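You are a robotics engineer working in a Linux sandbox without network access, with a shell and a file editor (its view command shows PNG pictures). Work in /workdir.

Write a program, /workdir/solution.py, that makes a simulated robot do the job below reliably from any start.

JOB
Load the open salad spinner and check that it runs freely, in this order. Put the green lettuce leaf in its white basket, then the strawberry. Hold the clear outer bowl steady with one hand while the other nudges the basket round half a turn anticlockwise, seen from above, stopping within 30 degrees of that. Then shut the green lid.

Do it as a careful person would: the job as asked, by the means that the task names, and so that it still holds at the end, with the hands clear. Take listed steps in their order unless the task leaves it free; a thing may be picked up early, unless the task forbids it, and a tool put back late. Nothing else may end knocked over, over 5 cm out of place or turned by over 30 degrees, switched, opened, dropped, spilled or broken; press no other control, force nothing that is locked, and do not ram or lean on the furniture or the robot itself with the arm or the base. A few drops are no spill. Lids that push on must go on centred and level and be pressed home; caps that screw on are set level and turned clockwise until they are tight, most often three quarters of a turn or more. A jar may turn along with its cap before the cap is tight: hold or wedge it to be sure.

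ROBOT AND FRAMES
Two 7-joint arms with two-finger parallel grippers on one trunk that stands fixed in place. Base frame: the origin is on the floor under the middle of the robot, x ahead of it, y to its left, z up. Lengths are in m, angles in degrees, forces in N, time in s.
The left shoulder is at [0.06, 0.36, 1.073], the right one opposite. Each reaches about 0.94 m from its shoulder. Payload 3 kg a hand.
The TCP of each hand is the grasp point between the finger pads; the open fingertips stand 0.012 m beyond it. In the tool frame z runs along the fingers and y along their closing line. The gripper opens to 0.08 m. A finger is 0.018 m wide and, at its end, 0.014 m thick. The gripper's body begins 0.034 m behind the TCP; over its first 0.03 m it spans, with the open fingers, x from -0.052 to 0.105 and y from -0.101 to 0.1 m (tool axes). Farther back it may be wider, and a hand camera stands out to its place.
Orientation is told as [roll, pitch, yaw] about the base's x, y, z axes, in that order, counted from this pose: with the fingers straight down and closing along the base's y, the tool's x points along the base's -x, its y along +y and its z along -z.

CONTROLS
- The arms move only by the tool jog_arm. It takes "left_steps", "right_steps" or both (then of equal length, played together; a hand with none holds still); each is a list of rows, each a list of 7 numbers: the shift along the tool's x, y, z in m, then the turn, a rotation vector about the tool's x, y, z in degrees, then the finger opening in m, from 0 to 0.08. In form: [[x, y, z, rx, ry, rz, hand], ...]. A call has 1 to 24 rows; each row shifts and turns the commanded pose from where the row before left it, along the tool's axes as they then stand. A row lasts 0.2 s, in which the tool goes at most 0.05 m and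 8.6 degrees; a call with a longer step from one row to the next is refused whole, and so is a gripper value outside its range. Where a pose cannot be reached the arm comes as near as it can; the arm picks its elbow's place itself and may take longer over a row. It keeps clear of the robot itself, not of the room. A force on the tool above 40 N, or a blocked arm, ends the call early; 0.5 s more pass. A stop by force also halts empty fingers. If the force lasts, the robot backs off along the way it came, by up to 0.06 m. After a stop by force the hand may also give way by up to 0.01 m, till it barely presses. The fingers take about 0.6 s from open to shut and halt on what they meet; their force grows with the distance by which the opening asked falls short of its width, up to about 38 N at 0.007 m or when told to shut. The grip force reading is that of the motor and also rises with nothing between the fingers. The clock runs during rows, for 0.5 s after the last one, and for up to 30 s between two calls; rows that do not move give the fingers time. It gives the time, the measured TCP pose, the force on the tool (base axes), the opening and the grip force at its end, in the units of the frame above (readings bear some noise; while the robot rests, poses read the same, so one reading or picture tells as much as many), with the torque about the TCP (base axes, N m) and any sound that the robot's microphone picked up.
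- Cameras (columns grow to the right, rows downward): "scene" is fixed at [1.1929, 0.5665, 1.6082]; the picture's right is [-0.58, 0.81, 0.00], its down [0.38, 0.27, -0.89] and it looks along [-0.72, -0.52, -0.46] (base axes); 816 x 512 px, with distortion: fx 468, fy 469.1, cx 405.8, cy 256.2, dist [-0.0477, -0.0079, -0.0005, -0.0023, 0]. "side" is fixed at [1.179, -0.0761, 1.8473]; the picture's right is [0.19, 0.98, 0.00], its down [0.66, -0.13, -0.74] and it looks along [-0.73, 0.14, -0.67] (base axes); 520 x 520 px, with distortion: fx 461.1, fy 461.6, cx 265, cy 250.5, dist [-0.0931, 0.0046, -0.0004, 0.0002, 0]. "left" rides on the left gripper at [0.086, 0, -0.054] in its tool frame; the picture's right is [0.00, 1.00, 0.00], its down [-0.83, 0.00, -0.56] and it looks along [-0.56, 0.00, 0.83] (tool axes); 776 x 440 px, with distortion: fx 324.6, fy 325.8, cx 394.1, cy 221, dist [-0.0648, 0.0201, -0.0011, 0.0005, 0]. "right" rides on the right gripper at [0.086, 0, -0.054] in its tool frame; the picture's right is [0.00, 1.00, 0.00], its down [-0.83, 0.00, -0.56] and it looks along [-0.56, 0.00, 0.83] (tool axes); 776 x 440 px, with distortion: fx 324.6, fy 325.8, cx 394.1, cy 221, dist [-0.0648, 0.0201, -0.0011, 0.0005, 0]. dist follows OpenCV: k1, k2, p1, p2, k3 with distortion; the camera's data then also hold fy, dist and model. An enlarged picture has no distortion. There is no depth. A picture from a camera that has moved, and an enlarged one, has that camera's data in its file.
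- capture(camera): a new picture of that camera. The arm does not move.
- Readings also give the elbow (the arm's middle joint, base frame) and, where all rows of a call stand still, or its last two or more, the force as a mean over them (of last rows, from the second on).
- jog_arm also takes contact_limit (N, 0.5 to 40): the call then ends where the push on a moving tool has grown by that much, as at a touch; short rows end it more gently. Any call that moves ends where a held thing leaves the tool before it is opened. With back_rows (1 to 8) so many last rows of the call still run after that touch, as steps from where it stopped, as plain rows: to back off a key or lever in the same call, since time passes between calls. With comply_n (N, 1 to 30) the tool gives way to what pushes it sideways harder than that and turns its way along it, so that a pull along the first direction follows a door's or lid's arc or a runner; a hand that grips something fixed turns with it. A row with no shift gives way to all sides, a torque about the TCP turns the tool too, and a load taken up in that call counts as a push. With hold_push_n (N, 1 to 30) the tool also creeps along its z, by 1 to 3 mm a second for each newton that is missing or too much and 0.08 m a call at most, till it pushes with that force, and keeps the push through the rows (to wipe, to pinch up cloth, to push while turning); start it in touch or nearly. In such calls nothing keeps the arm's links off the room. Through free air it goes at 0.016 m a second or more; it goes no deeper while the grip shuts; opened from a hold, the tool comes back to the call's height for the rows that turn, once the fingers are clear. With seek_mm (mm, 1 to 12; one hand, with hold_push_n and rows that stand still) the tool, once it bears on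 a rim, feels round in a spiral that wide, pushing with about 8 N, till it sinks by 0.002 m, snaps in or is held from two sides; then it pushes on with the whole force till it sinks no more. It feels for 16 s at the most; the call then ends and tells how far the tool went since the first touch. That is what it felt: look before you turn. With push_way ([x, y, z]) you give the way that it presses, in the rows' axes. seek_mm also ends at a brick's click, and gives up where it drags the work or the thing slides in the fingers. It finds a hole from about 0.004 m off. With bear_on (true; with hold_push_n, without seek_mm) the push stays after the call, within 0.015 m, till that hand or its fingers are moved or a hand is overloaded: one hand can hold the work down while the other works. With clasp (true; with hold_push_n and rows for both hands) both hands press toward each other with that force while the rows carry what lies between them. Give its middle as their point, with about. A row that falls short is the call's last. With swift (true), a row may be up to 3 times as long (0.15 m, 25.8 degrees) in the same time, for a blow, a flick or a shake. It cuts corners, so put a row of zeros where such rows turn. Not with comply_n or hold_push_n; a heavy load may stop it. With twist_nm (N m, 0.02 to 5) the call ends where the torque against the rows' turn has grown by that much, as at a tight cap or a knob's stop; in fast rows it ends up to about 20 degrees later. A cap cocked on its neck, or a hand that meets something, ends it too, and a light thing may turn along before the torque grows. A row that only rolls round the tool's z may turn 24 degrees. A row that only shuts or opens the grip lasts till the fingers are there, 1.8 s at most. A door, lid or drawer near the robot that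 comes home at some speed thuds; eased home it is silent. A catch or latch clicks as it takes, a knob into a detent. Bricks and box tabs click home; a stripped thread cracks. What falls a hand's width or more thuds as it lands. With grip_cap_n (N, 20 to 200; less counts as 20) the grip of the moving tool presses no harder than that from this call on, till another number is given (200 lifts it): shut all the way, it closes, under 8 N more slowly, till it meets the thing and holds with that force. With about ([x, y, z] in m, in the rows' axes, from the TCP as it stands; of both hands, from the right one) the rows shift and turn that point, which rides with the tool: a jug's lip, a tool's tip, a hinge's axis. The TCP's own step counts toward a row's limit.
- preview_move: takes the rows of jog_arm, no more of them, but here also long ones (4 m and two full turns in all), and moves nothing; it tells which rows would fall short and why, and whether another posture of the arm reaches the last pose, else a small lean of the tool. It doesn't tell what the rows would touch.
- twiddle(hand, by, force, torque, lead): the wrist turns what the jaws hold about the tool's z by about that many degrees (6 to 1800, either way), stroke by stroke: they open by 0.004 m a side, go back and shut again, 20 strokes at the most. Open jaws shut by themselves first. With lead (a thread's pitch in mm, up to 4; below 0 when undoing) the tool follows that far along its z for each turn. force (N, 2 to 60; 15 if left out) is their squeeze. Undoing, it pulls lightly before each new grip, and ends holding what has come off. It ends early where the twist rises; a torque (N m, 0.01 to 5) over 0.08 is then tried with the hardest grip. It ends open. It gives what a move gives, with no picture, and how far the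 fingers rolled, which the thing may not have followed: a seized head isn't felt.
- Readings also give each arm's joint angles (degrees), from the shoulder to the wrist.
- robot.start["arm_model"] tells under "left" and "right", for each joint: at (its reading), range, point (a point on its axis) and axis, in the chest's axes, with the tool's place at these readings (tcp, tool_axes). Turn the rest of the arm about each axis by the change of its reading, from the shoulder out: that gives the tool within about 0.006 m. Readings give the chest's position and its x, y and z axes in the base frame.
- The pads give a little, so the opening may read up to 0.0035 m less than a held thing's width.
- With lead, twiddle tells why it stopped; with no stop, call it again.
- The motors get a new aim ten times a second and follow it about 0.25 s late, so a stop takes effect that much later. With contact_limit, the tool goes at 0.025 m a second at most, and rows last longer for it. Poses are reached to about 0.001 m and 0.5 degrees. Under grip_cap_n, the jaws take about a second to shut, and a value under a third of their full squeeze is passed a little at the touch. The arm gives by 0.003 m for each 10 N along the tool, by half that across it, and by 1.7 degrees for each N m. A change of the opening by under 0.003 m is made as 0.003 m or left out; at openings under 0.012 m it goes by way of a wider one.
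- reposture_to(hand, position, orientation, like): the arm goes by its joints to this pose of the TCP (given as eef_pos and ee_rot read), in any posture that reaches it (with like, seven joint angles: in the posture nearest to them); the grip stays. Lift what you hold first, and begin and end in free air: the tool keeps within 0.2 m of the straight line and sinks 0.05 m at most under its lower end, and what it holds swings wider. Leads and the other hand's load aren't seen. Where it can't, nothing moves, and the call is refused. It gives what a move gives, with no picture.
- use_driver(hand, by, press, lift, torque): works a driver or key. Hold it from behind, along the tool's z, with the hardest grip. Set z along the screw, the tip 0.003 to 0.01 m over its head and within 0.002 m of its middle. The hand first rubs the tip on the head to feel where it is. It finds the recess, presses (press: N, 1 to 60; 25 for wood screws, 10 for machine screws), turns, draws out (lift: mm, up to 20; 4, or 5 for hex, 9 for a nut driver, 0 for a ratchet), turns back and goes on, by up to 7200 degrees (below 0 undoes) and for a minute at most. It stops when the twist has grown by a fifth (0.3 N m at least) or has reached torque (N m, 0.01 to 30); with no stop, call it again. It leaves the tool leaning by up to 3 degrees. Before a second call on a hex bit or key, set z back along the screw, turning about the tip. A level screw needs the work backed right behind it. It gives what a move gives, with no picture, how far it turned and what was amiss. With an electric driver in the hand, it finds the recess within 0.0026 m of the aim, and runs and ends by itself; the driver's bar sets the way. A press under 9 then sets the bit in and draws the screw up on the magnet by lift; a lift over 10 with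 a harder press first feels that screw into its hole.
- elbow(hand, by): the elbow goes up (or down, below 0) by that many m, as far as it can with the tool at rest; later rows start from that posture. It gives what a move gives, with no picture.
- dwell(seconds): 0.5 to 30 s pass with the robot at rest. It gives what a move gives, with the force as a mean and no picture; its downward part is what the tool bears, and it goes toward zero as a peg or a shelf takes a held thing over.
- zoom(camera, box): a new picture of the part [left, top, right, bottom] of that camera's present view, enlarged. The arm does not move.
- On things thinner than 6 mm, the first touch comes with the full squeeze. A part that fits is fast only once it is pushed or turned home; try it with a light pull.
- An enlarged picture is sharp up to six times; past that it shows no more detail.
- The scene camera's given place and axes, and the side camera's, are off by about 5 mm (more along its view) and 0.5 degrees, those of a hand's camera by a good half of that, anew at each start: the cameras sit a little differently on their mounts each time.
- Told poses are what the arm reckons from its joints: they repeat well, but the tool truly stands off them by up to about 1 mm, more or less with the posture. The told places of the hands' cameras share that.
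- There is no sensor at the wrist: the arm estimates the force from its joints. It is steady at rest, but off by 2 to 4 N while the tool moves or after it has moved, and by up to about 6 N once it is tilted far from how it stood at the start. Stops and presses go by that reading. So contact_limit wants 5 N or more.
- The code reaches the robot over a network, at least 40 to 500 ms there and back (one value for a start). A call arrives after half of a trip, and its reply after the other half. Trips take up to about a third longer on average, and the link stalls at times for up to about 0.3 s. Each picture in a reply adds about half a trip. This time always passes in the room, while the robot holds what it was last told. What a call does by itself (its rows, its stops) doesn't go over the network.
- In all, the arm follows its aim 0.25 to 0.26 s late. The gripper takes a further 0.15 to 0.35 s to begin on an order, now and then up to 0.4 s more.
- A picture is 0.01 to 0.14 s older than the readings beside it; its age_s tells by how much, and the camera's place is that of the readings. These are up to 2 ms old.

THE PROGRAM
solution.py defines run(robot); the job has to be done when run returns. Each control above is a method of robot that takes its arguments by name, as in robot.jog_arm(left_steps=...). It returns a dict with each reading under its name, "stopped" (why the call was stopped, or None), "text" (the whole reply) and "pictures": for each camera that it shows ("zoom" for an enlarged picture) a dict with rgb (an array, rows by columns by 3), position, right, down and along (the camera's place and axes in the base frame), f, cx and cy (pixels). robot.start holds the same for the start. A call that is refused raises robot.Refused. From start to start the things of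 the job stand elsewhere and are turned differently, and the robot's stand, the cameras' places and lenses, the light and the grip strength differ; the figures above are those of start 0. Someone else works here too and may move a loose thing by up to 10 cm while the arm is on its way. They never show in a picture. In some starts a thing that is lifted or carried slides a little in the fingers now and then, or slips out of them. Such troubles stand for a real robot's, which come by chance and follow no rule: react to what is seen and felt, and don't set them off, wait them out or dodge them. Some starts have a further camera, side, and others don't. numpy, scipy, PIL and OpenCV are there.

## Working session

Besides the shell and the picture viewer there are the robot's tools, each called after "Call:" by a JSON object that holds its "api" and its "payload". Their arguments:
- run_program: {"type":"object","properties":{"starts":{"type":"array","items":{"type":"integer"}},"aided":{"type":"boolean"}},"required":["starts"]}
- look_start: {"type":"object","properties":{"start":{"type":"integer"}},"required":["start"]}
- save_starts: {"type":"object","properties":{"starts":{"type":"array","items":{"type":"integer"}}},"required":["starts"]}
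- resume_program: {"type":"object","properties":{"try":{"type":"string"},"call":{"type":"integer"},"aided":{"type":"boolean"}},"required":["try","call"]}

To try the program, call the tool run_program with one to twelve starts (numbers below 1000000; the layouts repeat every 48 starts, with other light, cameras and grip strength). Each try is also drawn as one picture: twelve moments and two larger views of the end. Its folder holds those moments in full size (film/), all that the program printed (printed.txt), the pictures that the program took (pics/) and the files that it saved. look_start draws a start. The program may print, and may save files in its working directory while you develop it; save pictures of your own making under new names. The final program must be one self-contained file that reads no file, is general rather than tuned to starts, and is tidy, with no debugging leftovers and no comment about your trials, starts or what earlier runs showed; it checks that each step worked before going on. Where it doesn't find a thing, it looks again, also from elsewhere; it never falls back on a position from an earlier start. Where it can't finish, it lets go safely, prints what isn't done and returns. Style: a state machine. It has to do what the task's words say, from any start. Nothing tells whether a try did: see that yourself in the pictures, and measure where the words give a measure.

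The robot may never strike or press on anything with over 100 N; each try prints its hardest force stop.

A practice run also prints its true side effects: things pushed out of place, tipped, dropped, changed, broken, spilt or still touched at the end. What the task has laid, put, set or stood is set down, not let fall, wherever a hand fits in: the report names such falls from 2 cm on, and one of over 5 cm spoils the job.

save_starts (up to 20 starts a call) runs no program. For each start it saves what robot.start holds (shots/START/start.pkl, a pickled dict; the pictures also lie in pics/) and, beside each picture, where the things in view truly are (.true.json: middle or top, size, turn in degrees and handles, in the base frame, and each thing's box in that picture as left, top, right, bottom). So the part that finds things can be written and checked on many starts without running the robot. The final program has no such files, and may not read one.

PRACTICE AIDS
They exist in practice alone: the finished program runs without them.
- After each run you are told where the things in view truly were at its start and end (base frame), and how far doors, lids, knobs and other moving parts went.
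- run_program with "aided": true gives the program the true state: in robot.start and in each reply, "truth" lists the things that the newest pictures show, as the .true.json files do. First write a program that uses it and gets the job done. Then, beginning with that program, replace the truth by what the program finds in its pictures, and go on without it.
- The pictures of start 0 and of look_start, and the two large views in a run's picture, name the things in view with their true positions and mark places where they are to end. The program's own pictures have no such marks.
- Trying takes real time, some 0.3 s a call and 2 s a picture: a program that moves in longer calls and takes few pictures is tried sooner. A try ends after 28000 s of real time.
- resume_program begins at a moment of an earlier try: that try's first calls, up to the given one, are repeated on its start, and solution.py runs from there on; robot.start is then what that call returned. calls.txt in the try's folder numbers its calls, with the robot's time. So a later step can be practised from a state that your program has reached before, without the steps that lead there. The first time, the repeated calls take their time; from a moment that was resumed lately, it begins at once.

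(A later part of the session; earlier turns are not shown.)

```bash
cd /workdir && grep -v "repost" runs/010_start23/printed.txt | cut -c1-220
```

```text
        truth leaf ([0.566, -0.242, 0.904], -113.0, 0) | strawberry ([0.707, 0.45, 0.914], 84.0, 0) | spinner ([0.606, 0.02, 0.964], -90.0, 0) | basket -0.0 | lid 105.0
STATE survey 0.0
    spinner score 2.05
    spinner [0.5986 0.0214] -0.3 ERR [0.6 1.4] -0.3
    food lettuce leaf [ 0.5705 -0.2458] -24 w 3.92 eyes 4 ERR [ 4.5 -3.8] -1
    food strawberry [0.7108 0.4417] 0 w 1.87 eyes 3 ERR [ 3.8 -8.3] 0
STATE choose 0.0
STATE pick 0.0
    plan grasping right cost 0.35 fault 0.0000 [-0.022  0.073  0.    -0.001 -0.009 -0.006  0.   ] [ -5.   2.  15. 123.   2.  59.  35.]
    plan placing right cost 1.05 fault 0.0004 [-0.191  0.186  0.38  -0.002 -0.     0.957] [ 7. 21. 30. 93. 14. 61. 41.]
        10.1 right jog_ar at [ 0.3907 -0.1258  1.4008] off [0.1 0.  0. ] F [-0.3 -0.9 -0.1] gap 0.0710/0.0710 0.1 N 
    food lettuce leaf [ 0.5707 -0.2441] -24 w 0.81 eyes 1 ERR [ 4.7 -2.1] -1
    plan grasping right cost 0.13 fault 0.0000 [-0.022  0.073  0.    -0.001 -0.009 -0.006  0.   ] [  5.   2.   5. 122.   3.  59.  34.]
        16.9 right jog_ar at [ 0.5723 -0.2449  0.9492] off [-0.5  0.2  0.1] F [ 0.3 -0.6  1.6] gap 0.0710/0.0710 0.1 N 
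    food lettuce leaf [ 0.5712 -0.2443] -24 w 0.81 eyes 1 ERR [ 5.2 -2.3] -1
        19.0 right jog_ar at [ 0.571  -0.244   0.9139] off [ 0.5 -0.  -0.3] F [-0.3 -0.3  3.3] gap 0.0710/0.0710 0.1 N 
        20.8 right jog_ar at [ 0.5711 -0.2441  0.9138] off [ 0.6 -0.1 -0.4] F [-0.1 -0.4  3.3] gap 0.0490/0.0490 0.1 N 
        22.2 right jog_ar at [ 0.5711 -0.2441  0.9138] off [ 0.6 -0.1 -0.4] F [-0.2 -0.4  3.2] gap 0.0530/0.0530 0.0 N 
        24.0 right jog_ar at [ 0.5711 -0.2441  0.9138] off [ 0.6 -0.1 -0.4] F [-0.2 -0.1  3.2] gap 0.0470/0.0470 0.0 N 
        25.4 right jog_ar at [ 0.5711 -0.2441  0.9138] off [ 0.6 -0.1 -0.4] F [-0.4 -0.2  3.3] gap 0.0510/0.0510 0.1 N 
        27.0 right jog_ar at [ 0.5711 -0.2441  0.9138] off [ 0.6 -0.1 -0.4] F [-0.2 -0.3  3.2] gap 0.0450/0.0450 0.0 N 
        28.4 right jog_ar at [ 0.5711 -0.2441  0.9138] off [ 0.6 -0.1 -0.4] F [ 0.  -0.3  3.1] gap 0.0490/0.0490 0.0 N 
        30.4 right jog_ar at [ 0.5711 -0.2441  0.9138] off [ 0.6 -0.1 -0.4] F [-0.3 -0.2  3.2] gap 0.0432/0.0430 0.3 N 
        31.8 right jog_ar at [ 0.5711 -0.2441  0.9138] off [ 0.6 -0.1 -0.4] F [-0.2 -0.2  3.2] gap 0.0472/0.0470 0.0 N 
        33.2 right jog_ar at [ 0.5711 -0.2441  0.9138] off [ 0.6 -0.1 -0.4] F [-0.2 -0.4  3.2] gap 0.0360/0.0410 19.9 N stopped in row 4 (right hand): the held thing left the tool; the commanded pose is now the
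        35.8 right jog_ar at [ 0.583  -0.2564  1.0233] off [-0.3 -0.3  0.1] F [-0.7  1.   0.4] gap 0.0412/0.0410 0.1 N 
        37.2 right jog_ar at [ 0.5829 -0.2563  1.0235] off [-0.4 -0.2  0.3] F [-0.7  0.9  0.3] gap 0.0382/0.0380 0.1 N 
pick: the lettuce leaf has slipped out
STATE recover 37.2
        truth leaf ([0.566, -0.242, 0.905], -113.0, 0)
STATE survey 37.2
    spinner score 0.56
    spinner [0.6058 0.0057] 0.9 ERR [  7.8 -14.3] 0.9
    spinner score 1.52
    spinner [0.5982 0.0225] -0.5 ERR [0.2 2.5] -0.5
    food lettuce leaf [ 0.5711 -0.2442] -24 w 3.23 eyes 3 ERR [ 5.1 -2.2] -1
    food strawberry [0.7132 0.4502] 0 w 0.48 eyes 2 ERR [6.2 0.2] 0
STATE choose 46.7
STATE pick 46.7
    plan grasping right cost 0.44 fault 0.0000 [-0.005  0.077  0.    -0.001 -0.003 -0.009  0.005] [-31.   2.  42. 124.   1.  58.  35.]
    plan placing right cost 1.19 fault 0.0006 [-0.615  0.194  0.369 -0.008 -0.001  0.957] [16. 17. 20. 99. 15. 50. 63.]
        55.0 right jog_ar at [ 0.2382 -0.6139  1.4666] off [ 0.4 -0.1 -0.6] F [-0.5 -0.7  2. ] gap 0.0712/0.0710 0.0 N 
    food lettuce leaf [ 0.5708 -0.244 ] -24 w 0.91 eyes 1 ERR [ 4.8 -2. ] -1
    plan grasping right cost 0.13 fault 0.0000 [-0.005  0.077  0.    -0.001 -0.003 -0.009  0.005] [-23.   2.  34. 124.   2.  58.  34.]
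        62.2 right jog_ar at [ 0.5732 -0.2456  0.9486] off [ 0.2 -0.5 -0.5] F [0.2 0.6 3.1] gap 0.0712/0.0710 0.0 N 
    food lettuce leaf [ 0.5711 -0.2443] -24 w 0.90 eyes 1 ERR [ 5.1 -2.3] -1
        64.3 right jog_ar at [ 0.5705 -0.2441  0.9144] off [-0.1 -0.2  0.2] F [0.  0.3 3.1] gap 0.0712/0.0710 0.0 N 
        66.1 right jog_ar at [ 0.5705 -0.244   0.9144] off [-0.1 -0.1  0.2] F [-0.2  0.4  3.3] gap 0.0492/0.0490 0.0 N 
        67.5 right jog_ar at [ 0.5706 -0.2441  0.9141] off [ 0.  -0.2 -0.1] F [0.2 0.3 2.8] gap 0.0532/0.0530 0.0 N 
        69.3 right jog_ar at [ 0.5705 -0.2441  0.914 ] off [-0.1 -0.2 -0.2] F [0.3 0.3 2.8] gap 0.0472/0.0470 0.1 N 
        70.7 right jog_ar at [ 0.5705 -0.2441  0.914 ] off [-0.1 -0.2 -0.2] F [0.3 0.3 3. ] gap 0.0512/0.0510 0.0 N 
        72.3 right jog_ar at [ 0.5705 -0.2441  0.9141] off [-0.1 -0.2 -0.1] F [0.2 0.2 3.1] gap 0.0452/0.0450 0.2 N 
        73.7 right jog_ar at [ 0.5705 -0.2441  0.9141] off [-0.1 -0.2 -0.1] F [0.3 0.4 2.9] gap 0.0492/0.0490 0.1 N 
        75.5 right jog_ar at [ 0.5705 -0.2441  0.914 ] off [-0.1 -0.2 -0.2] F [0.4 0.3 2.7] gap 0.0432/0.0430 0.2 N 
        76.9 right jog_ar at [ 0.5705 -0.2441  0.914 ] off [-0.1 -0.2 -0.2] F [0.4 0.4 2.6] gap 0.0472/0.0470 0.1 N 
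        78.5 right jog_ar at [ 0.5706 -0.2441  0.9141] off [ 0.  -0.2 -0.1] F [0.3 0.5 2.8] gap 0.0412/0.0410 0.1 N 
        79.9 right jog_ar at [ 0.5705 -0.2441  0.9141] off [-0.1 -0.2 -0.1] F [0.2 0.3 2.8] gap 0.0452/0.0450 0.0 N 
        81.9 right jog_ar at [ 0.5705 -0.2441  0.914 ] off [-0.1 -0.2 -0.2] F [0.3 0.4 2.7] gap 0.0384/0.0390 5.5 N 
        84.5 right jog_ar at [ 0.5772 -0.2569  1.0188] off [ 0.4 -0.3  0.1] F [-0.9  0.4  0.3] gap 0.0384/0.0390 4.7 N 
STATE place 84.5
        truth leaf ([0.609, 0.061, 1.09], -129.0, 22)
    ring score 0.27
    spinner [0.5964 0.0209] -0.5 ERR [-1.6  0.9] -0.5
    plan placing right cost 0.95 fault 0.0006 [-0.615  0.194  0.369 -0.008 -0.001  0.957] [ 16.  16.  19. 100.  16.  50.  63.]
        94.4 right jog_ar at [0.6103 0.0528 0.9567] off [ 0.5 -0.3 -0.2] F [ 0.1 -0.3  2.6] gap 0.0384/0.0390 4.8 N 
        truth leaf ([0.607, 0.059, 0.948], -129.0, 22)
        96.3 right jog_ar at [0.6103 0.0528 0.9568] off [ 0.5 -0.3 -0.1] F [ 0.1 -0.4  2.6] gap 0.0504/0.0504 0.0 N 
        99.7 right jog_ar at [0.6102 0.0528 1.0989] off [ 0.3 -0.3 -0.1] F [-0.9  0.2  0.4] gap 0.0504/0.0504 0.2 N 
STATE inspect 99.7
    plan looking right cost 0.55 fault 0.0000 [ 1.973  0.073 -1.382  0.337] [12.  9. 15. 98. 29. 66. 96.]
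        truth leaf ([0.608, 0.063, 0.92], -125.0, 0)
    ring score 0.61
    spinner [0.5954 0.0207] -0.5 ERR [-2.6  0.7] -0.5
    lid score 0.22
    spinner [0.5954 0.0207] -0.0 ERR [-2.6  0.7] -0.0
    contents ['1.01', '0.00'] turned 0 true -0.0
STATE choose 101.5
STATE pick 101.5
    plan grasping left cost 0.42 fault 0.0000 [ 0.493 -0.107  0.016  0.    -0.002  0.004  0.   ] [-25.  17.  19. 104. -11.  55.  28.]
    plan placing left cost 1.25 fault 0.0003 [-0.536  0.144 -0.297 -0.004  0.003  0.959] [-3. 24. 40. 92.  3. 76.  5.]
       110.5 left jog_ar at [0.2379 0.6137 1.4671] off [-0.1 -0.3 -0.1] F [ 1.5 -0.4  1.8] gap 0.0590/0.0590 0.1 N 
    food strawberry [0.7097 0.4491] 0 w 0.87 eyes 1 ERR [ 2.7 -0.9] 0
    plan grasping left cost 0.11 fault 0.0000 [ 0.493 -0.107  0.016  0.    -0.002  0.004  0.   ] [-24.  17.  19. 105. -11.  54.  28.]
       117.6 left jog_ar at [0.7058 0.4466 0.9563] off [-0.4  0.1 -0.2] F [-0.5 -0.5  1.3] gap 0.0590/0.0590 0.1 N 
        truth strawberry ([0.658, 0.434, 0.914], 83.0, 0)
    food strawberry [0.6601 0.4331] 0 w 0.96 eyes 1 ERR [ 2.1 -0.9] 0
pick: the strawberry has been moved
STATE recover 117.6
       119.6 left jog_ar at [0.7058 0.4466 0.9562] off [-0.4  0.1 -0.3] F [-0.5 -0.4  1.2] gap 0.0710/0.0710 0.0 N 
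       121.4 left jog_ar at [0.6987 0.4464 1.0313] off [-0.6  0.2 -0. ] F [-0.5 -2.   1.5] gap 0.0710/0.0710 0.1 N 
STATE survey 121.4
    spinner score 0.82
    spinner [0.6069 0.0051] 0.6 ERR [  8.9 -14.9] 0.6
    spinner score 1.45
    spinner [0.5982 0.0219] -0.4 ERR [0.2 1.9] -0.4
    food strawberry [0.6606 0.4338] 0 w 2.68 eyes 4 ERR [ 2.6 -0.2] 0
STATE choose 126.3
STATE pick 126.3
    plan grasping left cost 0.31 fault 0.0000 [-0.054  0.031 -0.003  0.    -0.     0.     0.   ] [-10.  13.   3. 107.  -1.  62.  -9.]
    plan placing left cost 1.24 fault 0.0005 [-0.755  0.117 -0.297  0.     0.003  0.959] [  9.  23.  25.  89.   6.  80. -11.]
       132.2 left jog_ar at [0.37   0.36   1.4671] off [-0.1 -0.  -0.1] F [-0.8 -1.2  0.1] gap 0.0590/0.0590 0.0 N 
    food strawberry [0.6615 0.4337] 0 w 0.85 eyes 1 ERR [ 3.5 -0.3] 0
    plan grasping left cost 0.07 fault 0.0000 [-0.054  0.031 -0.003  0.    -0.     0.     0.   ] [ -9.  14.   3. 106.  -1.  62.  -9.]
       139.2 left jog_ar at [0.6632 0.4335 0.9565] off [ 0.5 -0.2  0. ] F [-1.2  0.9 -0.1] gap 0.0590/0.0590 0.1 N 
    food strawberry [0.6647 0.4295] 0 w 0.06 eyes 1 ERR [ 6.7 -4.5] 0
       141.4 left jog_ar at [0.6614 0.4335 0.9191] off [-0.2 -0.2 -0.4] F [-1.3 -1.1 -1.2] gap 0.0590/0.0590 0.0 N 
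       143.2 left jog_ar at [0.6617 0.4335 0.9193] off [ 0.1 -0.2 -0.2] F [-0.9 -1.6 -1.3] gap 0.0370/0.0370 0.1 N 
       144.6 left jog_ar at [0.6617 0.4335 0.9194] off [ 0.1 -0.2 -0.1] F [-0.9 -1.6 -1.3] gap 0.0410/0.0410 0.1 N 
       146.4 left jog_ar at [0.6617 0.4335 0.9194] off [ 0.1 -0.2 -0.1] F [-0.9 -1.6 -1.4] gap 0.0350/0.0350 0.1 N 
       147.8 left jog_ar at [0.6617 0.4335 0.9193] off [ 0.1 -0.2 -0.2] F [-1.  -1.6 -1.3] gap 0.0390/0.0390 0.1 N 
       149.4 left jog_ar at [0.6617 0.4335 0.9194] off [ 0.1 -0.2 -0.1] F [-0.9 -1.6 -1.3] gap 0.0330/0.0330 0.1 N 
       150.8 left jog_ar at [0.6617 0.4335 0.9193] off [ 0.1 -0.2 -0.2] F [-0.9 -1.7 -1.2] gap 0.0370/0.0370 0.0 N 
       152.6 left jog_ar at [0.6617 0.4335 0.9193] off [ 0.1 -0.2 -0.2] F [-1.  -1.7 -1.3] gap 0.0310/0.0310 0.0 N 
       154.0 left jog_ar at [0.6617 0.4335 0.9194] off [ 0.1 -0.2 -0.1] F [-0.9 -1.7 -1.3] gap 0.0350/0.0350 0.0 N 
       155.8 left jog_ar at [0.6616 0.4334 0.9193] off [-0.  -0.3 -0.2] F [-1.8 -1.5 -1.4] gap 0.0292/0.0290 0.2 N 
       157.2 left jog_ar at [0.6617 0.4334 0.9193] off [ 0.1 -0.3 -0.2] F [-1.7 -1.6 -1.5] gap 0.0332/0.0330 0.1 N 
       159.3 left jog_ar at [0.6617 0.4334 0.9194] off [ 0.1 -0.3 -0.1] F [-1.8 -1.6 -1.4] gap 0.0276/0.0270 3.2 N 
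       161.9 left jog_ar at [0.6652 0.4335 1.0312] off [-0.3 -0.5 -0.2] F [-1.5 -1.3 -0.2] gap 0.0276/0.0270 3.2 N 
STATE place 161.9
        truth strawberry ([0.576, 0.002, 1.068], 45.0, 18)
    ring score 0.20
    spinner [0.5968 0.0172] -0.4 ERR [-1.2 -2.8] -0.4
    plan placing left cost 1.10 fault 0.0005 [-0.755  0.117 -0.297  0.     0.003  0.959] [ 10.  23.  25.  89.   6.  80. -10.]
       168.8 left jog_ar at [ 0.579  -0.002   0.9589] off [-0.5 -0.1 -0.3] F [-0.2 -0.1 -1. ] gap 0.0276/0.0270 3.3 N 
        truth strawberry ([0.575, -0.001, 0.955], 45.0, 18)
       170.5 left jog_ar at [ 0.5791 -0.002   0.959 ] off [-0.4 -0.1 -0.2] F [-0.2  0.  -0.9] gap 0.0396/0.0396 0.0 N 
       173.1 left jog_ar at [ 0.5794 -0.0017  1.0725] off [-0.   0.3  0.5] F [-1.3 -1.4 -0.1] gap 0.0396/0.0396 0.0 N 
STATE inspect 173.1
    plan looking left cost 0.59 fault 0.0000 [ 1.046  0.077 -2.113  0.28 ] [ 19.  20.  29.  90. -39.  83. -65.]
        truth strawberry ([0.57, -0.002, 0.93], 37.0, 0)
    ring score 0.42
    spinner [0.5984 0.0211] -0.4 ERR [0.4 1.1] -0.4
    lid score 0.13
    spinner [0.5984 0.0211] -0.2 ERR [0.4 1.1] -0.2
    contents ['1.02', '0.74'] turned 0 true -0.0
STATE choose 175.5
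STATE hold 175.5
    plan nudging right cost 0.51 fault 0.0000 [-1.85   3.229  0.01   0.005] [-13.   3.  45. 113.  -3.  64. -31.]
    plan holding left cost 0.28 fault 0.0000 [ 1.482 -0.895  0.006] [  7.  10.  11. 103.  11.  68.  -2.]
    plan nudging left cost 0.33 fault 0.0000 [1.885 3.123 0.003 0.011] [  8.   6.  16. 109.  -1.  66. -63.]
    plan holding right cost 0.42 fault 0.0000 [-1.344  0.749  0.003] [-15.  15.  39. 100.   3.  66.   7.]
       189.0 right jog_ar at [ 0.2376 -0.6133  1.4672] off [-0.2  0.5 -0. ] F [ 0.  -1.2 -0.1] gap 0.0184/0.0180 0.1 N 
    ring score 0.36
    spinner [0.5981 0.0183] -0.2 ERR [ 0.1 -1.7] -0.2
    plan holding right cost 0.07 fault 0.0000 [-1.344  0.749  0.003] [-12.  14.  36. 101.   4.  66.   6.]
       196.4 right jog_ar at [ 0.629  -0.0986  1.025 ] off [ 0.   0.2 -0.2] F [ 0.3 -0.1  2.3] gap 0.0184/0.0180 0.0 N 
       198.2 right jog_ar at [ 0.6287 -0.0977  1.0255] off [-0.3  1.1  0.3] F [0.2 2.7 1.7] gap 0.0028/0.0000 40.4 N 
        truth leaf ([0.608, 0.061, 0.921], -125.0, 0) | strawberry ([0.57, -0.003, 0.93], 37.0, 0) | spinner ([0.605, 0.019, 0.964], -90.0, 0) | basket -0.1
    ring score 0.16
    spinner [0.5982 0.0182] -0.2 ERR [ 0.2 -0.8] -0.2
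STATE nudge 198.2
       201.1 left jog_ar at [0.2379 0.6142 1.467 ] off [-0.1  0.2 -0.2] F [-0.3 -1.  -0.4] gap 0.0000/0.0000 30.8 N 
    plan nudging left cost 0.20 fault 0.0000 [1.885 3.123 0.003 0.011] [  9.   6.  16. 109.  -1.  66. -63.]
       209.3 left jog_ar at [0.5933 0.1208 1.0422] off [ 0.4 -0.1  0.5] F [-0.9  0.2  0.2] gap 0.0000/0.0000 30.5 N 
       212.6 left jog_ar at [0.5937 0.1207 1.0262] off [ 0.8 -0.2  4.5] F [-1.9 -1.  -0.6] gap 0.0000/0.0000 31.2 N stopped in row 11 (left hand): the force on the tool changed by as much as was asked; the 
       213.4 left jog_ar at [0.5921 0.1208 1.0387] off [-0.8 -0.1 -0. ] F [-1.9 -0.1  0.4] gap 0.0000/0.0000 30.7 N 
       216.0 left jog_ar at [0.5925 0.1209 1.0262] off [-0.5 -0.   1.2] F [-1.5  0.9  5. ] gap 0.0000/0.0000 30.2 N 
       218.8 left jog_ar at [0.5414 0.1046 1.0262] off [-0.8  0.1  1.2] F [0.6 1.2 5.4] gap 0.0000/0.0000 31.4 N 
       219.8 left jog_ar at [0.5411 0.1049 1.0365] off [-1.1  0.4 -0.5] F [-1.1 -2.2  1.9] gap 0.0000/0.0000 30.5 N 
        truth leaf ([0.585, 0.059, 0.92], -95.0, 0) | strawberry ([0.585, -0.015, 0.93], 67.0, 0) | spinner ([0.605, 0.018, 0.964], -90.0, 0) | basket 30.0
    contents ['1.09', '0.43'] turned 29 true 30.0
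       222.3 left jog_ar at [0.5927 0.1211 1.0263] off [-0.2  0.1  1.3] F [1.  0.  3.7] gap 0.0000/0.0000 30.6 N 
       225.1 left jog_ar at [0.5416 0.1046 1.026 ] off [-0.6  0.1  1. ] F [ 0.  -1.2  2.1] gap 0.0000/0.0000 31.2 N 
       226.1 left jog_ar at [0.5415 0.1052 1.0362] off [-0.8  0.7 -0.8] F [-0.9 -0.1 -1.4] gap 0.0000/0.0000 31.4 N 
        truth leaf ([0.566, 0.047, 0.921], -65.0, 0) | strawberry ([0.603, -0.018, 0.93], 97.0, 0) | basket 59.8
    contents ['1.12', '0.43'] turned 61 true 59.8
       228.7 left jog_ar at [0.5927 0.1209 1.0263] off [-0.3 -0.   1.3] F [0.  2.  4.1] gap 0.0000/0.0000 31.3 N 
       231.5 left jog_ar at [0.5415 0.1048 1.0262] off [-0.7  0.3  1.2] F [-0.2  0.4  4.7] gap 0.0000/0.0000 31.3 N 
       232.4 left jog_ar at [0.541  0.1048 1.0361] off [-1.2  0.3 -0.9] F [-0.5  0.6  0.4] gap 0.0000/0.0000 31.0 N 
        truth leaf ([0.555, 0.027, 0.921], -35.0, 0) | strawberry ([0.62, -0.01, 0.93], 127.0, 0) | spinner ([0.605, 0.017, 0.964], -90.0, 0) | basket 89.7
    contents ['1.02', '0.48'] turned 91 true 89.7
       235.0 left jog_ar at [0.5926 0.1211 1.0261] off [-0.3  0.1  1.1] F [-1.5  0.5  3.6] gap 0.0000/0.0000 31.3 N 
       238.0 left jog_ar at [0.5414 0.1047 1.0261] off [-0.8  0.2  1.1] F [-0.8  0.2  3.4] gap 0.0000/0.0000 30.7 N 
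       239.0 left jog_ar at [0.5408 0.105  1.0363] off [-1.5  0.5 -0.7] F [-1.1  0.  -0.4] gap 0.0000/0.0000 31.4 N 
        truth leaf ([0.556, 0.005, 0.921], -5.0, 0) | strawberry ([0.631, 0.004, 0.93], 157.0, 0) | basket 119.7
    contents ['0.88', '0.51'] turned 120 true 119.7
       241.6 left jog_ar at [0.5927 0.121  1.0262] off [-0.2  0.1  1.2] F [-2.1 -0.4  4.8] gap 0.0000/0.0000 31.0 N 
       244.4 left jog_ar at [0.5412 0.1047 1.0262] off [-1.1  0.2  1.2] F [-1.8  2.2  3.2] gap 0.0000/0.0000 31.3 N 
       245.4 left jog_ar at [0.5408 0.1047 1.0368] off [-1.4  0.2 -0.2] F [-1.9  0.9 -0.8] gap 0.0000/0.0000 31.2 N 
        truth leaf ([0.568, -0.014, 0.921], 25.0, 0) | strawberry ([0.633, 0.023, 0.93], -173.0, 0) | basket 149.8
    contents ['0.72', '0.60'] turned 151 true 149.8
       247.9 left jog_ar at [0.5924 0.1211 1.0262] off [0.3 0.2 1.2] F [-1.5 -1.5  4.2] gap 0.0000/0.0000 31.2 N 
       250.7 left jog_ar at [0.5418 0.1049 1.0261] off [-1.2 -0.1  1.1] F [-1.  -0.9  2.7] gap 0.0000/0.0000 31.0 N 
       251.7 left jog_ar at [0.542  0.1053 1.0363] off [-1.   0.3 -0.7] F [-3.8  0.3 -1.2] gap 0.0000/0.0000 31.1 N 
        truth leaf ([0.587, -0.025, 0.921], 54.0, 0) | strawberry ([0.626, 0.039, 0.93], -144.0, 0) | basket 178.8
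    contents ['0.61', '0.83'] turned 181 true 178.8
       254.3 left jog_ar at [0.5925 0.1207 1.0866] off [-0.4 -0.2 -0.1] F [-2.  -1.3  0. ] gap 0.0000/0.0000 30.9 N 
       256.1 right jog_ar at [ 0.6286 -0.0993  1.0257] off [-0.4 -0.5  0.5] F [ 0.4 -0.5  1.4] gap 0.0148/0.0148 0.0 N 
       257.9 right jog_ar at [ 0.6324 -0.1123  1.0941] off [-0.4  0.3  0.3] F [-0.5  0.2 -1. ] gap 0.0148/0.0148 0.0 N 
STATE inspect 257.9
    plan looking left cost 0.56 fault 0.0000 [0.541 0.078 3.6   0.334] [ 18.   5.  23. 105. -33.  62. -99.]
        truth leaf ([0.587, -0.025, 0.92], 54.0, 0)
    ring score 0.60
    spinner [0.5987 0.0183] -0.2 ERR [0.7 1.3] -0.6
    lid score 0.17
    spinner [0.5987 0.0183] -0.5 ERR [0.7 1.3] -0.9
    contents ['1.01', '0.70'] turned 180 true 178.8
STATE choose 262.7
STATE shut 262.7
    plan shutting left cost 1.34 fault 0.0002 [0.    0.755 2.87  0.022 1.494 0.002] [  21.   17.   10.   81.  -49.   37. -123.]
    plan shutting right cost 1.67 fault 0.0004 [ 0.     1.     2.903  0.048  1.528 -0.002] [  20.   20.   15.   76.  -57.   41. -117.]
       268.9 left jog_ar at [0.5781 0.0093 1.1587] off [ 0.1 -0.6 -0. ] F [ 0.3 -2.2 -0.5] gap 0.0702/0.0700 0.0 N 
    lid score 0.39
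    spinner [0.5987 0.0183] -0.0 ERR [0.7 1.3] -0.4
    plan shutting left cost 1.21 fault 0.0002 [0.    0.755 2.87  0.022 1.494 0.002] [  20.   16.   10.   81.  -50.   37. -123.]
       273.7 left jog_ar at [0.8052 0.0185 1.2923] off [0.3 0.2 0.7] F [ 2.5 -2.7 -0.7] gap 0.0702/0.0700 0.0 N 
       275.5 left jog_ar at [0.805  0.0183 1.292 ] off [ 0.1 -0.   0.4] F [ 2.8 -2.7 -1. ] gap 0.0542/0.0540 0.0 N 
       277.5 left jog_ar at [0.8051 0.0183 1.292 ] off [ 0.2 -0.   0.4] F [ 3.1 -2.3 -1.2] gap 0.0498/0.0480 19.9 N 
       283.1 left jog_ar at [0.5538 0.0181 1.2337] off [-0.1 -0.2  0.8] F [ 1.8 -2.3  0.4] gap 0.0500/0.0480 19.7 N 
       286.9 left jog_ar at [0.4658 0.0182 1.0815] off [ 1.4 -0.2 -0.1] F [ 3.1 -0.2 -2. ] gap 0.0500/0.0480 20.3 N 
        truth leaf ([0.586, -0.024, 0.92], 54.0, 0) | strawberry ([0.625, 0.039, 0.93], -144.0, 0) | spinner ([0.604, 0.018, 0.964], -90.0, 0) | basket 178.7 | lid 10.7
       291.4 left jog_ar at [0.4608 0.0184 1.0313] off [2.1 0.1 8.3] F [ 1.6 -1.   0.8] gap 0.0498/0.0480 19.8 N stopped in row 19 (left hand): the force on the tool changed by as much as was asked; the 
        truth lid -0.0
       293.4 left jog_ar at [0.4596 0.0179 1.0313] off [-1.2 -0.5  0. ] F [ 1.4 -1.6 -0.6] gap 0.0620/0.0618 0.1 N 
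       294.8 left jog_ar at [0.4097 0.0179 1.0358] off [-1.3 -0.7  0.4] F [ 0.8 -2.4 -0.9] gap 0.0620/0.0618 0.0 N 
STATE check_lid 294.8
    plan looking left cost 0.72 fault 0.0000 [ 1.341  0.2   -2.28   0.381] [ 18.   9.  24.  76. -28.  91. -89.]
    lid angle 0.0
STATE choose 299.7
STATE retire 299.7
The job is done.



............................................................................................................................................................................................................................
STATES survey pick recover survey pick place inspect pick recover survey pick place inspect hold nudge inspect shut check_lid retire | troubles 2
```

```bash
cd /workdir && sed -n 1,24p runs/010_start23/calls.txt; ls runs/010_start23; cat > solution.py <<'E'
import numpy as np
def run(robot):
    def g(o, n=1, tag=''):
        r = robot.jog_arm(right_steps=[[0,0,0,0,0,0,o]]*n)
        print('%.2f cmd %.4f gap %.4f F %.1f'%(r['time_s'],o,r['right_finger_gap'],r['right_grasp_force']), (r['stopped'] or '')[:60], tag)
        return r
    r=g(0.05); print(r['text'])
    print([t for t in robot.capture(camera='right')['truth'] if 'leaf' in t['name']])
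    for o in (0.0435,0.043,0.0425,0.0422,0.042,0.0418,0.0416,0.0414,0.0412,0.0411,0.041,0.0405,0.040):
        g(0.049,2)
        g(o)
        for k in range(4): g(o,1,'   still')
    g(0.06,2)
    print([t for t in robot.capture(camera='right')['truth'] if 'leaf' in t['name']])
E
```

```text
1 6.0 s reposture_to
2 8.1 s reposture_to
3 10.1 s jog_arm
4 11.5 s reposture_to
5 12.9 s reposture_to
6 13.0 s capture
7 16.9 s jog_arm
8 16.9 s capture
9 19.0 s jog_arm
10 20.8 s jog_arm
11 22.2 s jog_arm
12 24.0 s jog_arm
13 25.4 s jog_arm
14 27.0 s jog_arm
15 28.4 s jog_arm
16 30.4 s jog_arm
17 31.8 s jog_arm
18 33.2 s jog_arm
19 35.8 s jog_arm
20 37.2 s jog_arm
21 37.2 s capture
22 37.4 s capture
23 37.5 s capture
24 37.7 s capture
calls.txt
film
film.png
pics
printed.txt
solution.py
```

Call:
{"api": "resume_program", "payload": {"try": "runs/010_start23", "call": 10, "aided": true}}

```text
start 23: the program ran to its end; ended at 97 s after 82 calls; force stops 0; side effects: none; picture: runs/011_start23/film.png
truly, at the start (base frame, m): lettuce leaf middle [0.566, -0.242, 0.904], turned -113.0 degrees; salad spinner basket top [0.598, 0.02, 0.916], turned -90.0 degrees; strawberry middle [0.707, 0.45, 0.914], turned 84.0 degrees; salad spinner middle [0.606, 0.02, 0.964], turned -90.0 degrees; salad spinner basket middle [0.598, 0.02, 0.947], turned to -0.0 degrees (shut 0.0, open 360.0); salad spinner lid middle [0.771, 0.02, 1.158], turned to 105.0 degrees (shut 0.0, open 105.0)
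truly, at the end (base frame, m): lettuce leaf middle [0.566, -0.242, 0.905], turned -113.0 degrees; salad spinner basket top [0.598, 0.02, 0.916], turned -90.0 degrees; strawberry middle [0.707, 0.45, 0.914], turned 84.0 degrees; salad spinner middle [0.606, 0.02, 0.964], turned -90.0 degrees; salad spinner basket middle [0.598, 0.02, 0.947], turned to -0.0 degrees (shut 0.0, open 360.0); salad spinner lid middle [0.771, 0.02, 1.158], turned to 105.0 degrees (shut 0.0, open 105.0); crown cap middle [0.815, -0.063, 0.908], turned 90.0 degrees; crown cap middle [0.815, -0.017, 0.908], turned 90.0 degrees; crown cap tin middle [0.838, -0.04, 0.91], turned 94.0 degrees; plain brew bottle middle [0.9, -0.27, 1.014], turned -90.0 degrees; tumbler middle [0.87, -0.4, 0.953], turned 90.0 degrees; plain brew bottle middle [0.9, -0.195, 1.014], turned -90.0 degrees; crown cap middle [0.861, -0.063, 0.908], turned 90.0 degrees; crown cap middle [0.861, -0.017, 0.908], turned 90.0 degrees; salad spinner crank middle [0.807, 0.02, 1.103], turned to -0.0 degrees (shut 0.0, open 360.0); plain brew bottle middle [0.985, -0.27, 1.014], turned -90.0 degrees
truly, parts that move: salad spinner basket turns from 0 (shut) to 360 (open) degrees: -0 at the start, -0 to -0 on the way, -0 at the end; salad spinner lid turns from 0 (shut) to 105 (open) degrees: 105 at the start, 105 to 105 on the way, 105 at the end; salad spinner crank turns from 0 (shut) to 360 (open) degrees: -0 at the start, -0 to -0 on the way, -0 at the end
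  
47.60 cmd 0.0420 gap 0.0414 F 4.2 stopped in row 1 (right hand): the held thing left the tool; 
48.40 cmd 0.0420 gap 0.0414 F 4.4     still
49.20 cmd 0.0420 gap 0.0414 F 4.2     still
50.00 cmd 0.0420 gap 0.0414 F 5.0     still
50.80 cmd 0.0420 gap 0.0414 F 4.2     still
52.00 cmd 0.0490 gap 0.0494 F 0.1  
53.00 cmd 0.0418 gap 0.0420 F 2.7  
53.80 cmd 0.0418 gap 0.0420 F 2.4     still
54.50 cmd 0.0418 gap 0.0420 F 3.2     still
55.30 cmd 0.0418 gap 0.0420 F 3.2     still
56.10 cmd 0.0418 gap 0.0420 F 2.3     still
57.50 cmd 0.0490 gap 0.0492 F 0.1  
58.80 cmd 0.0416 gap 0.0376 F 2.6 stopped in row 1 (right hand): the held thing left the tool; 
59.60 cmd 0.0416 gap 0.0416 F 0.0     still
60.40 cmd 0.0416 gap 0.0416 F 0.1     still
61.10 cmd 0.0416 gap 0.0416 F 0.0     still
61.90 cmd 0.0416 gap 0.0416 F 0.1     still
63.30 cmd 0.0490 gap 0.0486 F 0.0  
64.50 cmd 0.0414 gap 0.0416 F 0.1  
65.30 cmd 0.0414 gap 0.0416 F 0.1     still
66.10 cmd 0.0414 gap 0.0416 F 0.1     still
66.90 cmd 0.0414 gap 0.0416 F 0.1     still
67.70 cmd 0.0414 gap 0.0416 F 0.0     still
68.90 cmd 0.0490 gap 0.0486 F 0.1  
69.90 cmd 0.0412 gap 0.0416 F 0.0  
70.70 cmd 0.0412 gap 0.0416 F 0.0     still
71.50 cmd 0.0412 gap 0.0416 F 0.1     still
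72.30 cmd 0.0412 gap 0.0416 F 0.0     still
73.10 cmd 0.0412 gap 0.0416 F 0.1     still
74.20 cmd 0.0490 gap 0.0486 F 0.0  
75.50 cmd 0.0411 gap 0.0416 F 0.1  
76.20 cmd 0.0411 gap 0.0416 F 0.2     still
77.00 cmd 0.0411 gap 0.0416 F 0.0     still
77.80 cmd 0.0411 gap 0.0416 F 0.1     still
78.60 cmd 0.0411 gap 0.0416 F 0.0     still
80.00 cmd 0.0490 gap 0.0486 F 0.1  
81.20 cmd 0.0410 gap 0.0408 F 0.8  
82.00 cmd 0.0410 gap 0.0408 F 1.1     still
82.80 cmd 0.0410 gap 0.0408 F 1.1     still
83.60 cmd 0.0410 gap 0.0408 F 0.9     still
84.40 cmd 0.0410 gap 0.0408 F 1.5     still
85.80 cmd 0.0490 gap 0.0488 F 0.2  
87.20 cmd 0.0405 gap 0.0390 F 3.7  
88.00 cmd 0.0405 gap 0.0390 F 4.1     still
88.80 cmd 0.0405 gap 0.0390 F 3.7     still
89.50 cmd 0.0405 gap 0.0390 F 3.9     still
90.30 cmd 0.0405 gap 0.0390 F 3.6     still
91.70 cmd 0.0490 gap 0.0490 F 0.1  
92.90 cmd 0.0400 gap 0.0404 F 1.2  
93.70 cmd 0.0400 gap 0.0404 F 1.6     still
94.50 cmd 0.0400 gap 0.0404 F 1.1     still
95.30 cmd 0.0400 gap 0.0404 F 1.3     still
96.10 cmd 0.0400 gap 0.0404 F 1.0     still
97.30 cmd 0.0600 gap 0.0604 F 0.1  
[{'name': 'lettuce leaf', 'centre': [0.566, -0.242, 0.905], 'size': [0.044, 0.09, 0.009], 'yaw': -113.0, 'tilt': 0, 'foot_top_z': [0.9, 0.909]}]
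```

```bash
cd /workdir && cat runs/011_start23/printed.txt | head -70 | cut -c1-400
```

```text
21.60 cmd 0.0500 gap 0.0490 F 0.0  
time_s: 21.6
left_eef_pos: [0.2381, 0.614, 1.4675]
left_ee_rot: [0.1, -1.2, 55.1]
left_wrist_force: [-1.6, -0.7, -1.4]
left_mean force: [-1.61, -0.76, -1.47]
left_torque: [0.15, -0.25, -0.11]
left_finger_gap: 0.08
left_grasp_force: 0.0
left_joint angles: [-54.1, -25.1, -0.4, 82.1, -0.4, 121.8, 0.4]
left_elbow: [0.0249, 0.3121, 1.394]
right_eef_pos: [0.571, -0.244, 0.9137]
right_ee_rot: [-0.1, 4.1, -25.1]
right_wrist_force: [-0.3, -0.3, 3.3]
right_mean force: [-0.2, -0.25, 3.18]
right_torque: [-0.08, -0.01, 0.08]
right_finger_gap: 0.049
right_grasp_force: 0.0
right_joint angles: [6.2, 10.7, 6.1, 129.6, 1.8, 43.1, 35.9]
right_elbow: [0.1978, -0.336, 1.3679]
right joints allow a turn about the tool's z of: [80.0, -250.0]
chest position: [0.0001, 0.0001, 1.0731]
chest axes: [[1.0, 0.0, 0.0], [0.0, 1.0, 0.0], [0.0, 0.0, 1.0]]
[{'name': 'lettuce leaf', 'centre': [0.566, -0.242, 0.904], 'size': [0.044, 0.09, 0.009], 'yaw': -113.0, 'tilt': 0, 'foot_top_z': [0.9, 0.909]}]
22.80 cmd 0.0490 gap 0.0490 F 0.0  
23.90 cmd 0.0435 gap 0.0440 F 0.2  
24.70 cmd 0.0435 gap 0.0440 F 0.1     still
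25.50 cmd 0.0435 gap 0.0440 F 0.1     still
26.30 cmd 0.0435 gap 0.0440 F 0.1     still
27.10 cmd 0.0435 gap 0.0440 F 0.1     still
28.50 cmd 0.0490 gap 0.0490 F 0.0  
29.90 cmd 0.0430 gap 0.0432 F 0.7  
30.70 cmd 0.0430 gap 0.0432 F 0.6     still
31.50 cmd 0.0430 gap 0.0432 F 0.8     still
32.30 cmd 0.0430 gap 0.0432 F 1.2     still
33.10 cmd 0.0430 gap 0.0432 F 0.8     still
34.30 cmd 0.0490 gap 0.0492 F 0.1  
35.50 cmd 0.0425 gap 0.0428 F 1.9  
36.30 cmd 0.0425 gap 0.0428 F 1.5     still
37.00 cmd 0.0425 gap 0.0428 F 1.6     still
37.80 cmd 0.0425 gap 0.0428 F 2.0     still
38.60 cmd 0.0425 gap 0.0428 F 1.0     still
40.20 cmd 0.0490 gap 0.0488 F 0.0  
41.60 cmd 0.0422 gap 0.0412 F 3.6  
42.40 cmd 0.0422 gap 0.0412 F 4.2     still
43.20 cmd 0.0422 gap 0.0412 F 4.2     still
44.00 cmd 0.0422 gap 0.0412 F 4.6     still
44.80 cmd 0.0422 gap 0.0412 F 4.3     still
46.40 cmd 0.0490 gap 0.0492 F 0.1  
47.60 cmd 0.0420 gap 0.0414 F 4.2 stopped in row 1 (right hand): the held thing left the tool; 
48.40 cmd 0.0420 gap 0.0414 F 4.4     still
49.20 cmd 0.0420 gap 0.0414 F 4.2     still
50.00 cmd 0.0420 gap 0.0414 F 5.0     still
50.80 cmd 0.0420 gap 0.0414 F 4.2     still
52.00 cmd 0.0490 gap 0.0494 F 0.1  
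53.00 cmd 0.0418 gap 0.0420 F 2.7  
53.80 cmd 0.0418 gap 0.0420 F 2.4     still
54.50 cmd 0.0418 gap 0.0420 F 3.2     still
55.30 cmd 0.0418 gap 0.0420 F 3.2     still
56.10 cmd 0.0418 gap 0.0420 F 2.3     still
57.50 cmd 0.0490 gap 0.0492 F 0.1  
58.80 cmd 0.0416 gap 0.0376 F 2.6 stopped in row 1 (right hand): the held thing left the tool; 
59.60 cmd 0.0416 gap 0.0416 F 0.0     still
60.40 cmd 0.0416 gap 0.0416 F 0.1     still
61.10 cmd 0.0416 gap 0.0416 F 0.0     still
61.90 cmd 0.0416 gap 0.0416 F 0.1     still
63.30 cmd 0.0490 gap 0.0486 F 0.0  
64.50 cmd 0.0414 gap 0.0416 F 0.1  
65.30 cmd 0.0414 gap 0.0416 F 0.1     still
66.10 cmd 0.0414 gap 0.0416 F 0.1     still
```

```bash
cd /workdir && cat > solution.py <<'E'
import numpy as np
def run(robot):
    S={}
    def g(o, n=2, tag=''):
        r = robot.jog_arm(right_steps=[[0,0,0,0,0,0,float(o)]]*n); S['g']=r['right_finger_gap']
        print('%.2f cmd %.4f gap %.4f F %.1f'%(r['time_s'],o,r['right_finger_gap'],r['right_grasp_force']), (r['stopped'] or '')[:60], tag)
        return r
    for d in (0.3,0.5,0.6,0.8,1.0,1.2,1.4,1.6,2.0,2.6):
        g(0.075,tag='open'); g(0.066); g(S['g']-d/1000,4,tag='step %.1f'%d); g(S['g']-d/1000,4,tag='again')
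    for d in (0.6,0.8,1.0,1.2,1.4,1.6):
        g(0.055,tag='open'); g(S['g']-round((S['g']-0.043)*1000)/1000,4,tag='touch'); o=S['g']-d/1000; g(o,4,tag='step %.1f'%d); g(o,4,tag='still')
    g(0.06)
E
```

```text
(no output)
```

Call:
{"api": "resume_program", "payload": {"try": "runs/010_start23", "call": 10, "aided": true}}

```text
start 23: the program ran to its end; ended at 118 s after 65 calls; force stops 0; side effects: none; picture: runs/012_start23/film.png
truly, at the start (base frame, m): lettuce leaf middle [0.566, -0.242, 0.904], turned -113.0 degrees; salad spinner basket top [0.598, 0.02, 0.916], turned -90.0 degrees; strawberry middle [0.707, 0.45, 0.914], turned 84.0 degrees; salad spinner middle [0.606, 0.02, 0.964], turned -90.0 degrees; salad spinner basket middle [0.598, 0.02, 0.947], turned to -0.0 degrees (shut 0.0, open 360.0); salad spinner lid middle [0.771, 0.02, 1.158], turned to 105.0 degrees (shut 0.0, open 105.0)
truly, at the end (base frame, m): lettuce leaf middle [0.566, -0.242, 0.904], turned -113.0 degrees; salad spinner basket top [0.598, 0.02, 0.916], turned -90.0 degrees; strawberry middle [0.707, 0.45, 0.914], turned 84.0 degrees; salad spinner middle [0.606, 0.02, 0.964], turned -90.0 degrees; salad spinner basket middle [0.598, 0.02, 0.947], turned to -0.0 degrees (shut 0.0, open 360.0); salad spinner lid middle [0.771, 0.02, 1.158], turned to 105.0 degrees (shut 0.0, open 105.0); crown cap middle [0.815, -0.063, 0.908], turned 90.0 degrees; crown cap middle [0.815, -0.017, 0.908], turned 90.0 degrees; crown cap tin middle [0.838, -0.04, 0.91], turned 94.0 degrees; plain brew bottle middle [0.9, -0.27, 1.014], turned -90.0 degrees; tumbler middle [0.87, -0.4, 0.953], turned 90.0 degrees; plain brew bottle middle [0.9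, -0.195, 1.014], turned -90.0 degrees; crown cap middle [0.861, -0.063, 0.908], turned 90.0 degrees; crown cap middle [0.861, -0.017, 0.908], turned 90.0 degrees; salad spinner crank middle [0.807, 0.02, 1.103], turned to -0.0 degrees (shut 0.0, open 360.0); plain brew bottle middle [0.985, -0.27, 1.014], turned -90.0 degrees
truly, parts that move: salad spinner basket turns from 0 (shut) to 360 (open) degrees: -0 at the start, -0 to -0 on the way, -0 at the end; salad spinner lid turns from 0 (shut) to 105 (open) degrees: 105 at the start, 105 to 105 on the way, 105 at the end; salad spinner crank turns from 0 (shut) to 360 (open) degrees: -0 at the start, -0 to -0 on the way, -0 at the end
1  again
28.00 cmd 0.0750 gap 0.0750 F 0.1  open
29.20 cmd 0.0660 gap 0.0660 F 0.0  
30.60 cmd 0.0655 gap 0.0660 F 0.1  step 0.5
31.90 cmd 0.0655 gap 0.0660 F 0.1  again
33.40 cmd 0.0750 gap 0.0750 F 0.0  open
34.90 cmd 0.0660 gap 0.0660 F 0.0  
36.30 cmd 0.0654 gap 0.0660 F 0.0  step 0.6
37.70 cmd 0.0654 gap 0.0660 F 0.0  again
39.10 cmd 0.0750 gap 0.0750 F 0.1  open
40.50 cmd 0.0660 gap 0.0660 F 0.2  
41.90 cmd 0.0652 gap 0.0660 F 0.0  step 0.8
43.30 cmd 0.0652 gap 0.0660 F 0.0  again
44.90 cmd 0.0750 gap 0.0750 F 0.1  open
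46.30 cmd 0.0660 gap 0.0660 F 0.0  
47.70 cmd 0.0650 gap 0.0660 F 0.1  step 1.0
49.10 cmd 0.0650 gap 0.0660 F 0.0  again
50.50 cmd 0.0750 gap 0.0750 F 0.0  open
51.70 cmd 0.0660 gap 0.0660 F 0.0  
53.10 cmd 0.0648 gap 0.0660 F 0.2  step 1.2
54.50 cmd 0.0648 gap 0.0660 F 0.0  again
55.60 cmd 0.0750 gap 0.0750 F 0.2  open
57.00 cmd 0.0660 gap 0.0660 F 0.2  
58.40 cmd 0.0646 gap 0.0660 F 0.1  step 1.4
59.80 cmd 0.0646 gap 0.0660 F 0.0  again
61.00 cmd 0.0750 gap 0.0750 F 0.1  open
62.20 cmd 0.0660 gap 0.0660 F 0.0  
63.60 cmd 0.0644 gap 0.0660 F 0.1  step 1.6
65.00 cmd 0.0644 gap 0.0660 F 0.0  again
66.40 cmd 0.0750 gap 0.0750 F 0.0  open
67.60 cmd 0.0660 gap 0.0660 F 0.0  
69.00 cmd 0.0640 gap 0.0630 F 0.1  step 2.0
70.40 cmd 0.0610 gap 0.0600 F 0.1  again
71.80 cmd 0.0750 gap 0.0750 F 0.1  open
73.20 cmd 0.0660 gap 0.0660 F 0.0  
74.50 cmd 0.0634 gap 0.0630 F 0.0  step 2.6
76.00 cmd 0.0604 gap 0.0600 F 0.0  again
77.30 cmd 0.0550 gap 0.0550 F 0.1  open
79.10 cmd 0.0430 gap 0.0432 F 1.4  touch
80.90 cmd 0.0426 gap 0.0428 F 1.5  step 0.6
82.30 cmd 0.0426 gap 0.0428 F 1.5  still
83.70 cmd 0.0550 gap 0.0548 F 0.1  open
85.50 cmd 0.0428 gap 0.0430 F 1.0  touch
87.10 cmd 0.0422 gap 0.0424 F 2.0  step 0.8
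88.50 cmd 0.0422 gap 0.0424 F 2.4  still
89.90 cmd 0.0550 gap 0.0556 F 0.1  open
91.50 cmd 0.0426 gap 0.0428 F 1.3  touch
93.10 cmd 0.0418 gap 0.0424 F 2.4  step 1.0
94.50 cmd 0.0418 gap 0.0424 F 2.5  still
95.90 cmd 0.0550 gap 0.0554 F 0.2  open
97.50 cmd 0.0434 gap 0.0436 F 0.9  touch
99.10 cmd 0.0424 gap 0.0422 F 2.6  step 1.2
100.50 cmd 0.0424 gap 0.0422 F 2.4  still
101.90 cmd 0.0550 gap 0.0552 F 0.0  open
103.50 cmd 0.0432 gap 0.0432 F 1.1  touch
105.30 cmd 0.0418 gap 0.0422 F 2.5  step 1.4
106.70 cmd 0.0418 gap 0.0422 F 2.0  still
107.90 cmd 0.0550 gap 0.0552 F 0.0  open
114.00 cmd 0.0432 gap 0.0436 F 0.4  touch
115.70 cmd 0.0420 gap 0.0420 F 2.9  step 1.6
117.00 cmd 0.0420 gap 0.0420 F 2.6  still
118.40 cmd 0.0600 gap 0.0600 F 0.0
```

```bash
cd /workdir && cat $(ls -d runs/* | tail -1)/printed.txt | cut -c1-200
```

```text
22.20 cmd 0.0750 gap 0.0750 F 0.0  open
23.60 cmd 0.0660 gap 0.0660 F 0.1  
25.00 cmd 0.0657 gap 0.0660 F 0.2  step 0.3
26.40 cmd 0.0657 gap 0.0660 F 0.1  again
28.00 cmd 0.0750 gap 0.0750 F 0.1  open
29.20 cmd 0.0660 gap 0.0660 F 0.0  
30.60 cmd 0.0655 gap 0.0660 F 0.1  step 0.5
31.90 cmd 0.0655 gap 0.0660 F 0.1  again
33.40 cmd 0.0750 gap 0.0750 F 0.0  open
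34.90 cmd 0.0660 gap 0.0660 F 0.0  
36.30 cmd 0.0654 gap 0.0660 F 0.0  step 0.6
37.70 cmd 0.0654 gap 0.0660 F 0.0  again
39.10 cmd 0.0750 gap 0.0750 F 0.1  open
40.50 cmd 0.0660 gap 0.0660 F 0.2  
41.90 cmd 0.0652 gap 0.0660 F 0.0  step 0.8
43.30 cmd 0.0652 gap 0.0660 F 0.0  again
44.90 cmd 0.0750 gap 0.0750 F 0.1  open
46.30 cmd 0.0660 gap 0.0660 F 0.0  
47.70 cmd 0.0650 gap 0.0660 F 0.1  step 1.0
49.10 cmd 0.0650 gap 0.0660 F 0.0  again
50.50 cmd 0.0750 gap 0.0750 F 0.0  open
51.70 cmd 0.0660 gap 0.0660 F 0.0  
53.10 cmd 0.0648 gap 0.0660 F 0.2  step 1.2
54.50 cmd 0.0648 gap 0.0660 F 0.0  again
55.60 cmd 0.0750 gap 0.0750 F 0.2  open
57.00 cmd 0.0660 gap 0.0660 F 0.2  
58.40 cmd 0.0646 gap 0.0660 F 0.1  step 1.4
59.80 cmd 0.0646 gap 0.0660 F 0.0  again
61.00 cmd 0.0750 gap 0.0750 F 0.1  open
62.20 cmd 0.0660 gap 0.0660 F 0.0  
63.60 cmd 0.0644 gap 0.0660 F 0.1  step 1.6
65.00 cmd 0.0644 gap 0.0660 F 0.0  again
66.40 cmd 0.0750 gap 0.0750 F 0.0  open
67.60 cmd 0.0660 gap 0.0660 F 0.0  
69.00 cmd 0.0640 gap 0.0630 F 0.1  step 2.0
70.40 cmd 0.0610 gap 0.0600 F 0.1  again
71.80 cmd 0.0750 gap 0.0750 F 0.1  open
73.20 cmd 0.0660 gap 0.0660 F 0.0  
74.50 cmd 0.0634 gap 0.0630 F 0.0  step 2.6
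76.00 cmd 0.0604 gap 0.0600 F 0.0  again
77.30 cmd 0.0550 gap 0.0550 F 0.1  open
79.10 cmd 0.0430 gap 0.0432 F 1.4  touch
80.90 cmd 0.0426 gap 0.0428 F 1.5  step 0.6
82.30 cmd 0.0426 gap 0.0428 F 1.5  still
83.70 cmd 0.0550 gap 0.0548 F 0.1  open
85.50 cmd 0.0428 gap 0.0430 F 1.0  touch
87.10 cmd 0.0422 gap 0.0424 F 2.0  step 0.8
88.50 cmd 0.0422 gap 0.0424 F 2.4  still
89.90 cmd 0.0550 gap 0.0556 F 0.1  open
91.50 cmd 0.0426 gap 0.0428 F 1.3  touch
93.10 cmd 0.0418 gap 0.0424 F 2.4  step 1.0
94.50 cmd 0.0418 gap 0.0424 F 2.5  still
95.90 cmd 0.0550 gap 0.0554 F 0.2  open
97.50 cmd 0.0434 gap 0.0436 F 0.9  touch
99.10 cmd 0.0424 gap 0.0422 F 2.6  step 1.2
100.50 cmd 0.0424 gap 0.0422 F 2.4  still
101.90 cmd 0.0550 gap 0.0552 F 0.0  open
103.50 cmd 0.0432 gap 0.0432 F 1.1  touch
105.30 cmd 0.0418 gap 0.0422 F 2.5  step 1.4
106.70 cmd 0.0418 gap 0.0422 F 2.0  still
107.90 cmd 0.0550 gap 0.0552 F 0.0  open
114.00 cmd 0.0432 gap 0.0436 F 0.4  touch
115.70 cmd 0.0420 gap 0.0420 F 2.9  step 1.6
117.00 cmd 0.0420 gap 0.0420 F 2.6  still
118.40 cmd 0.0600 gap 0.0600 F 0.0  
```

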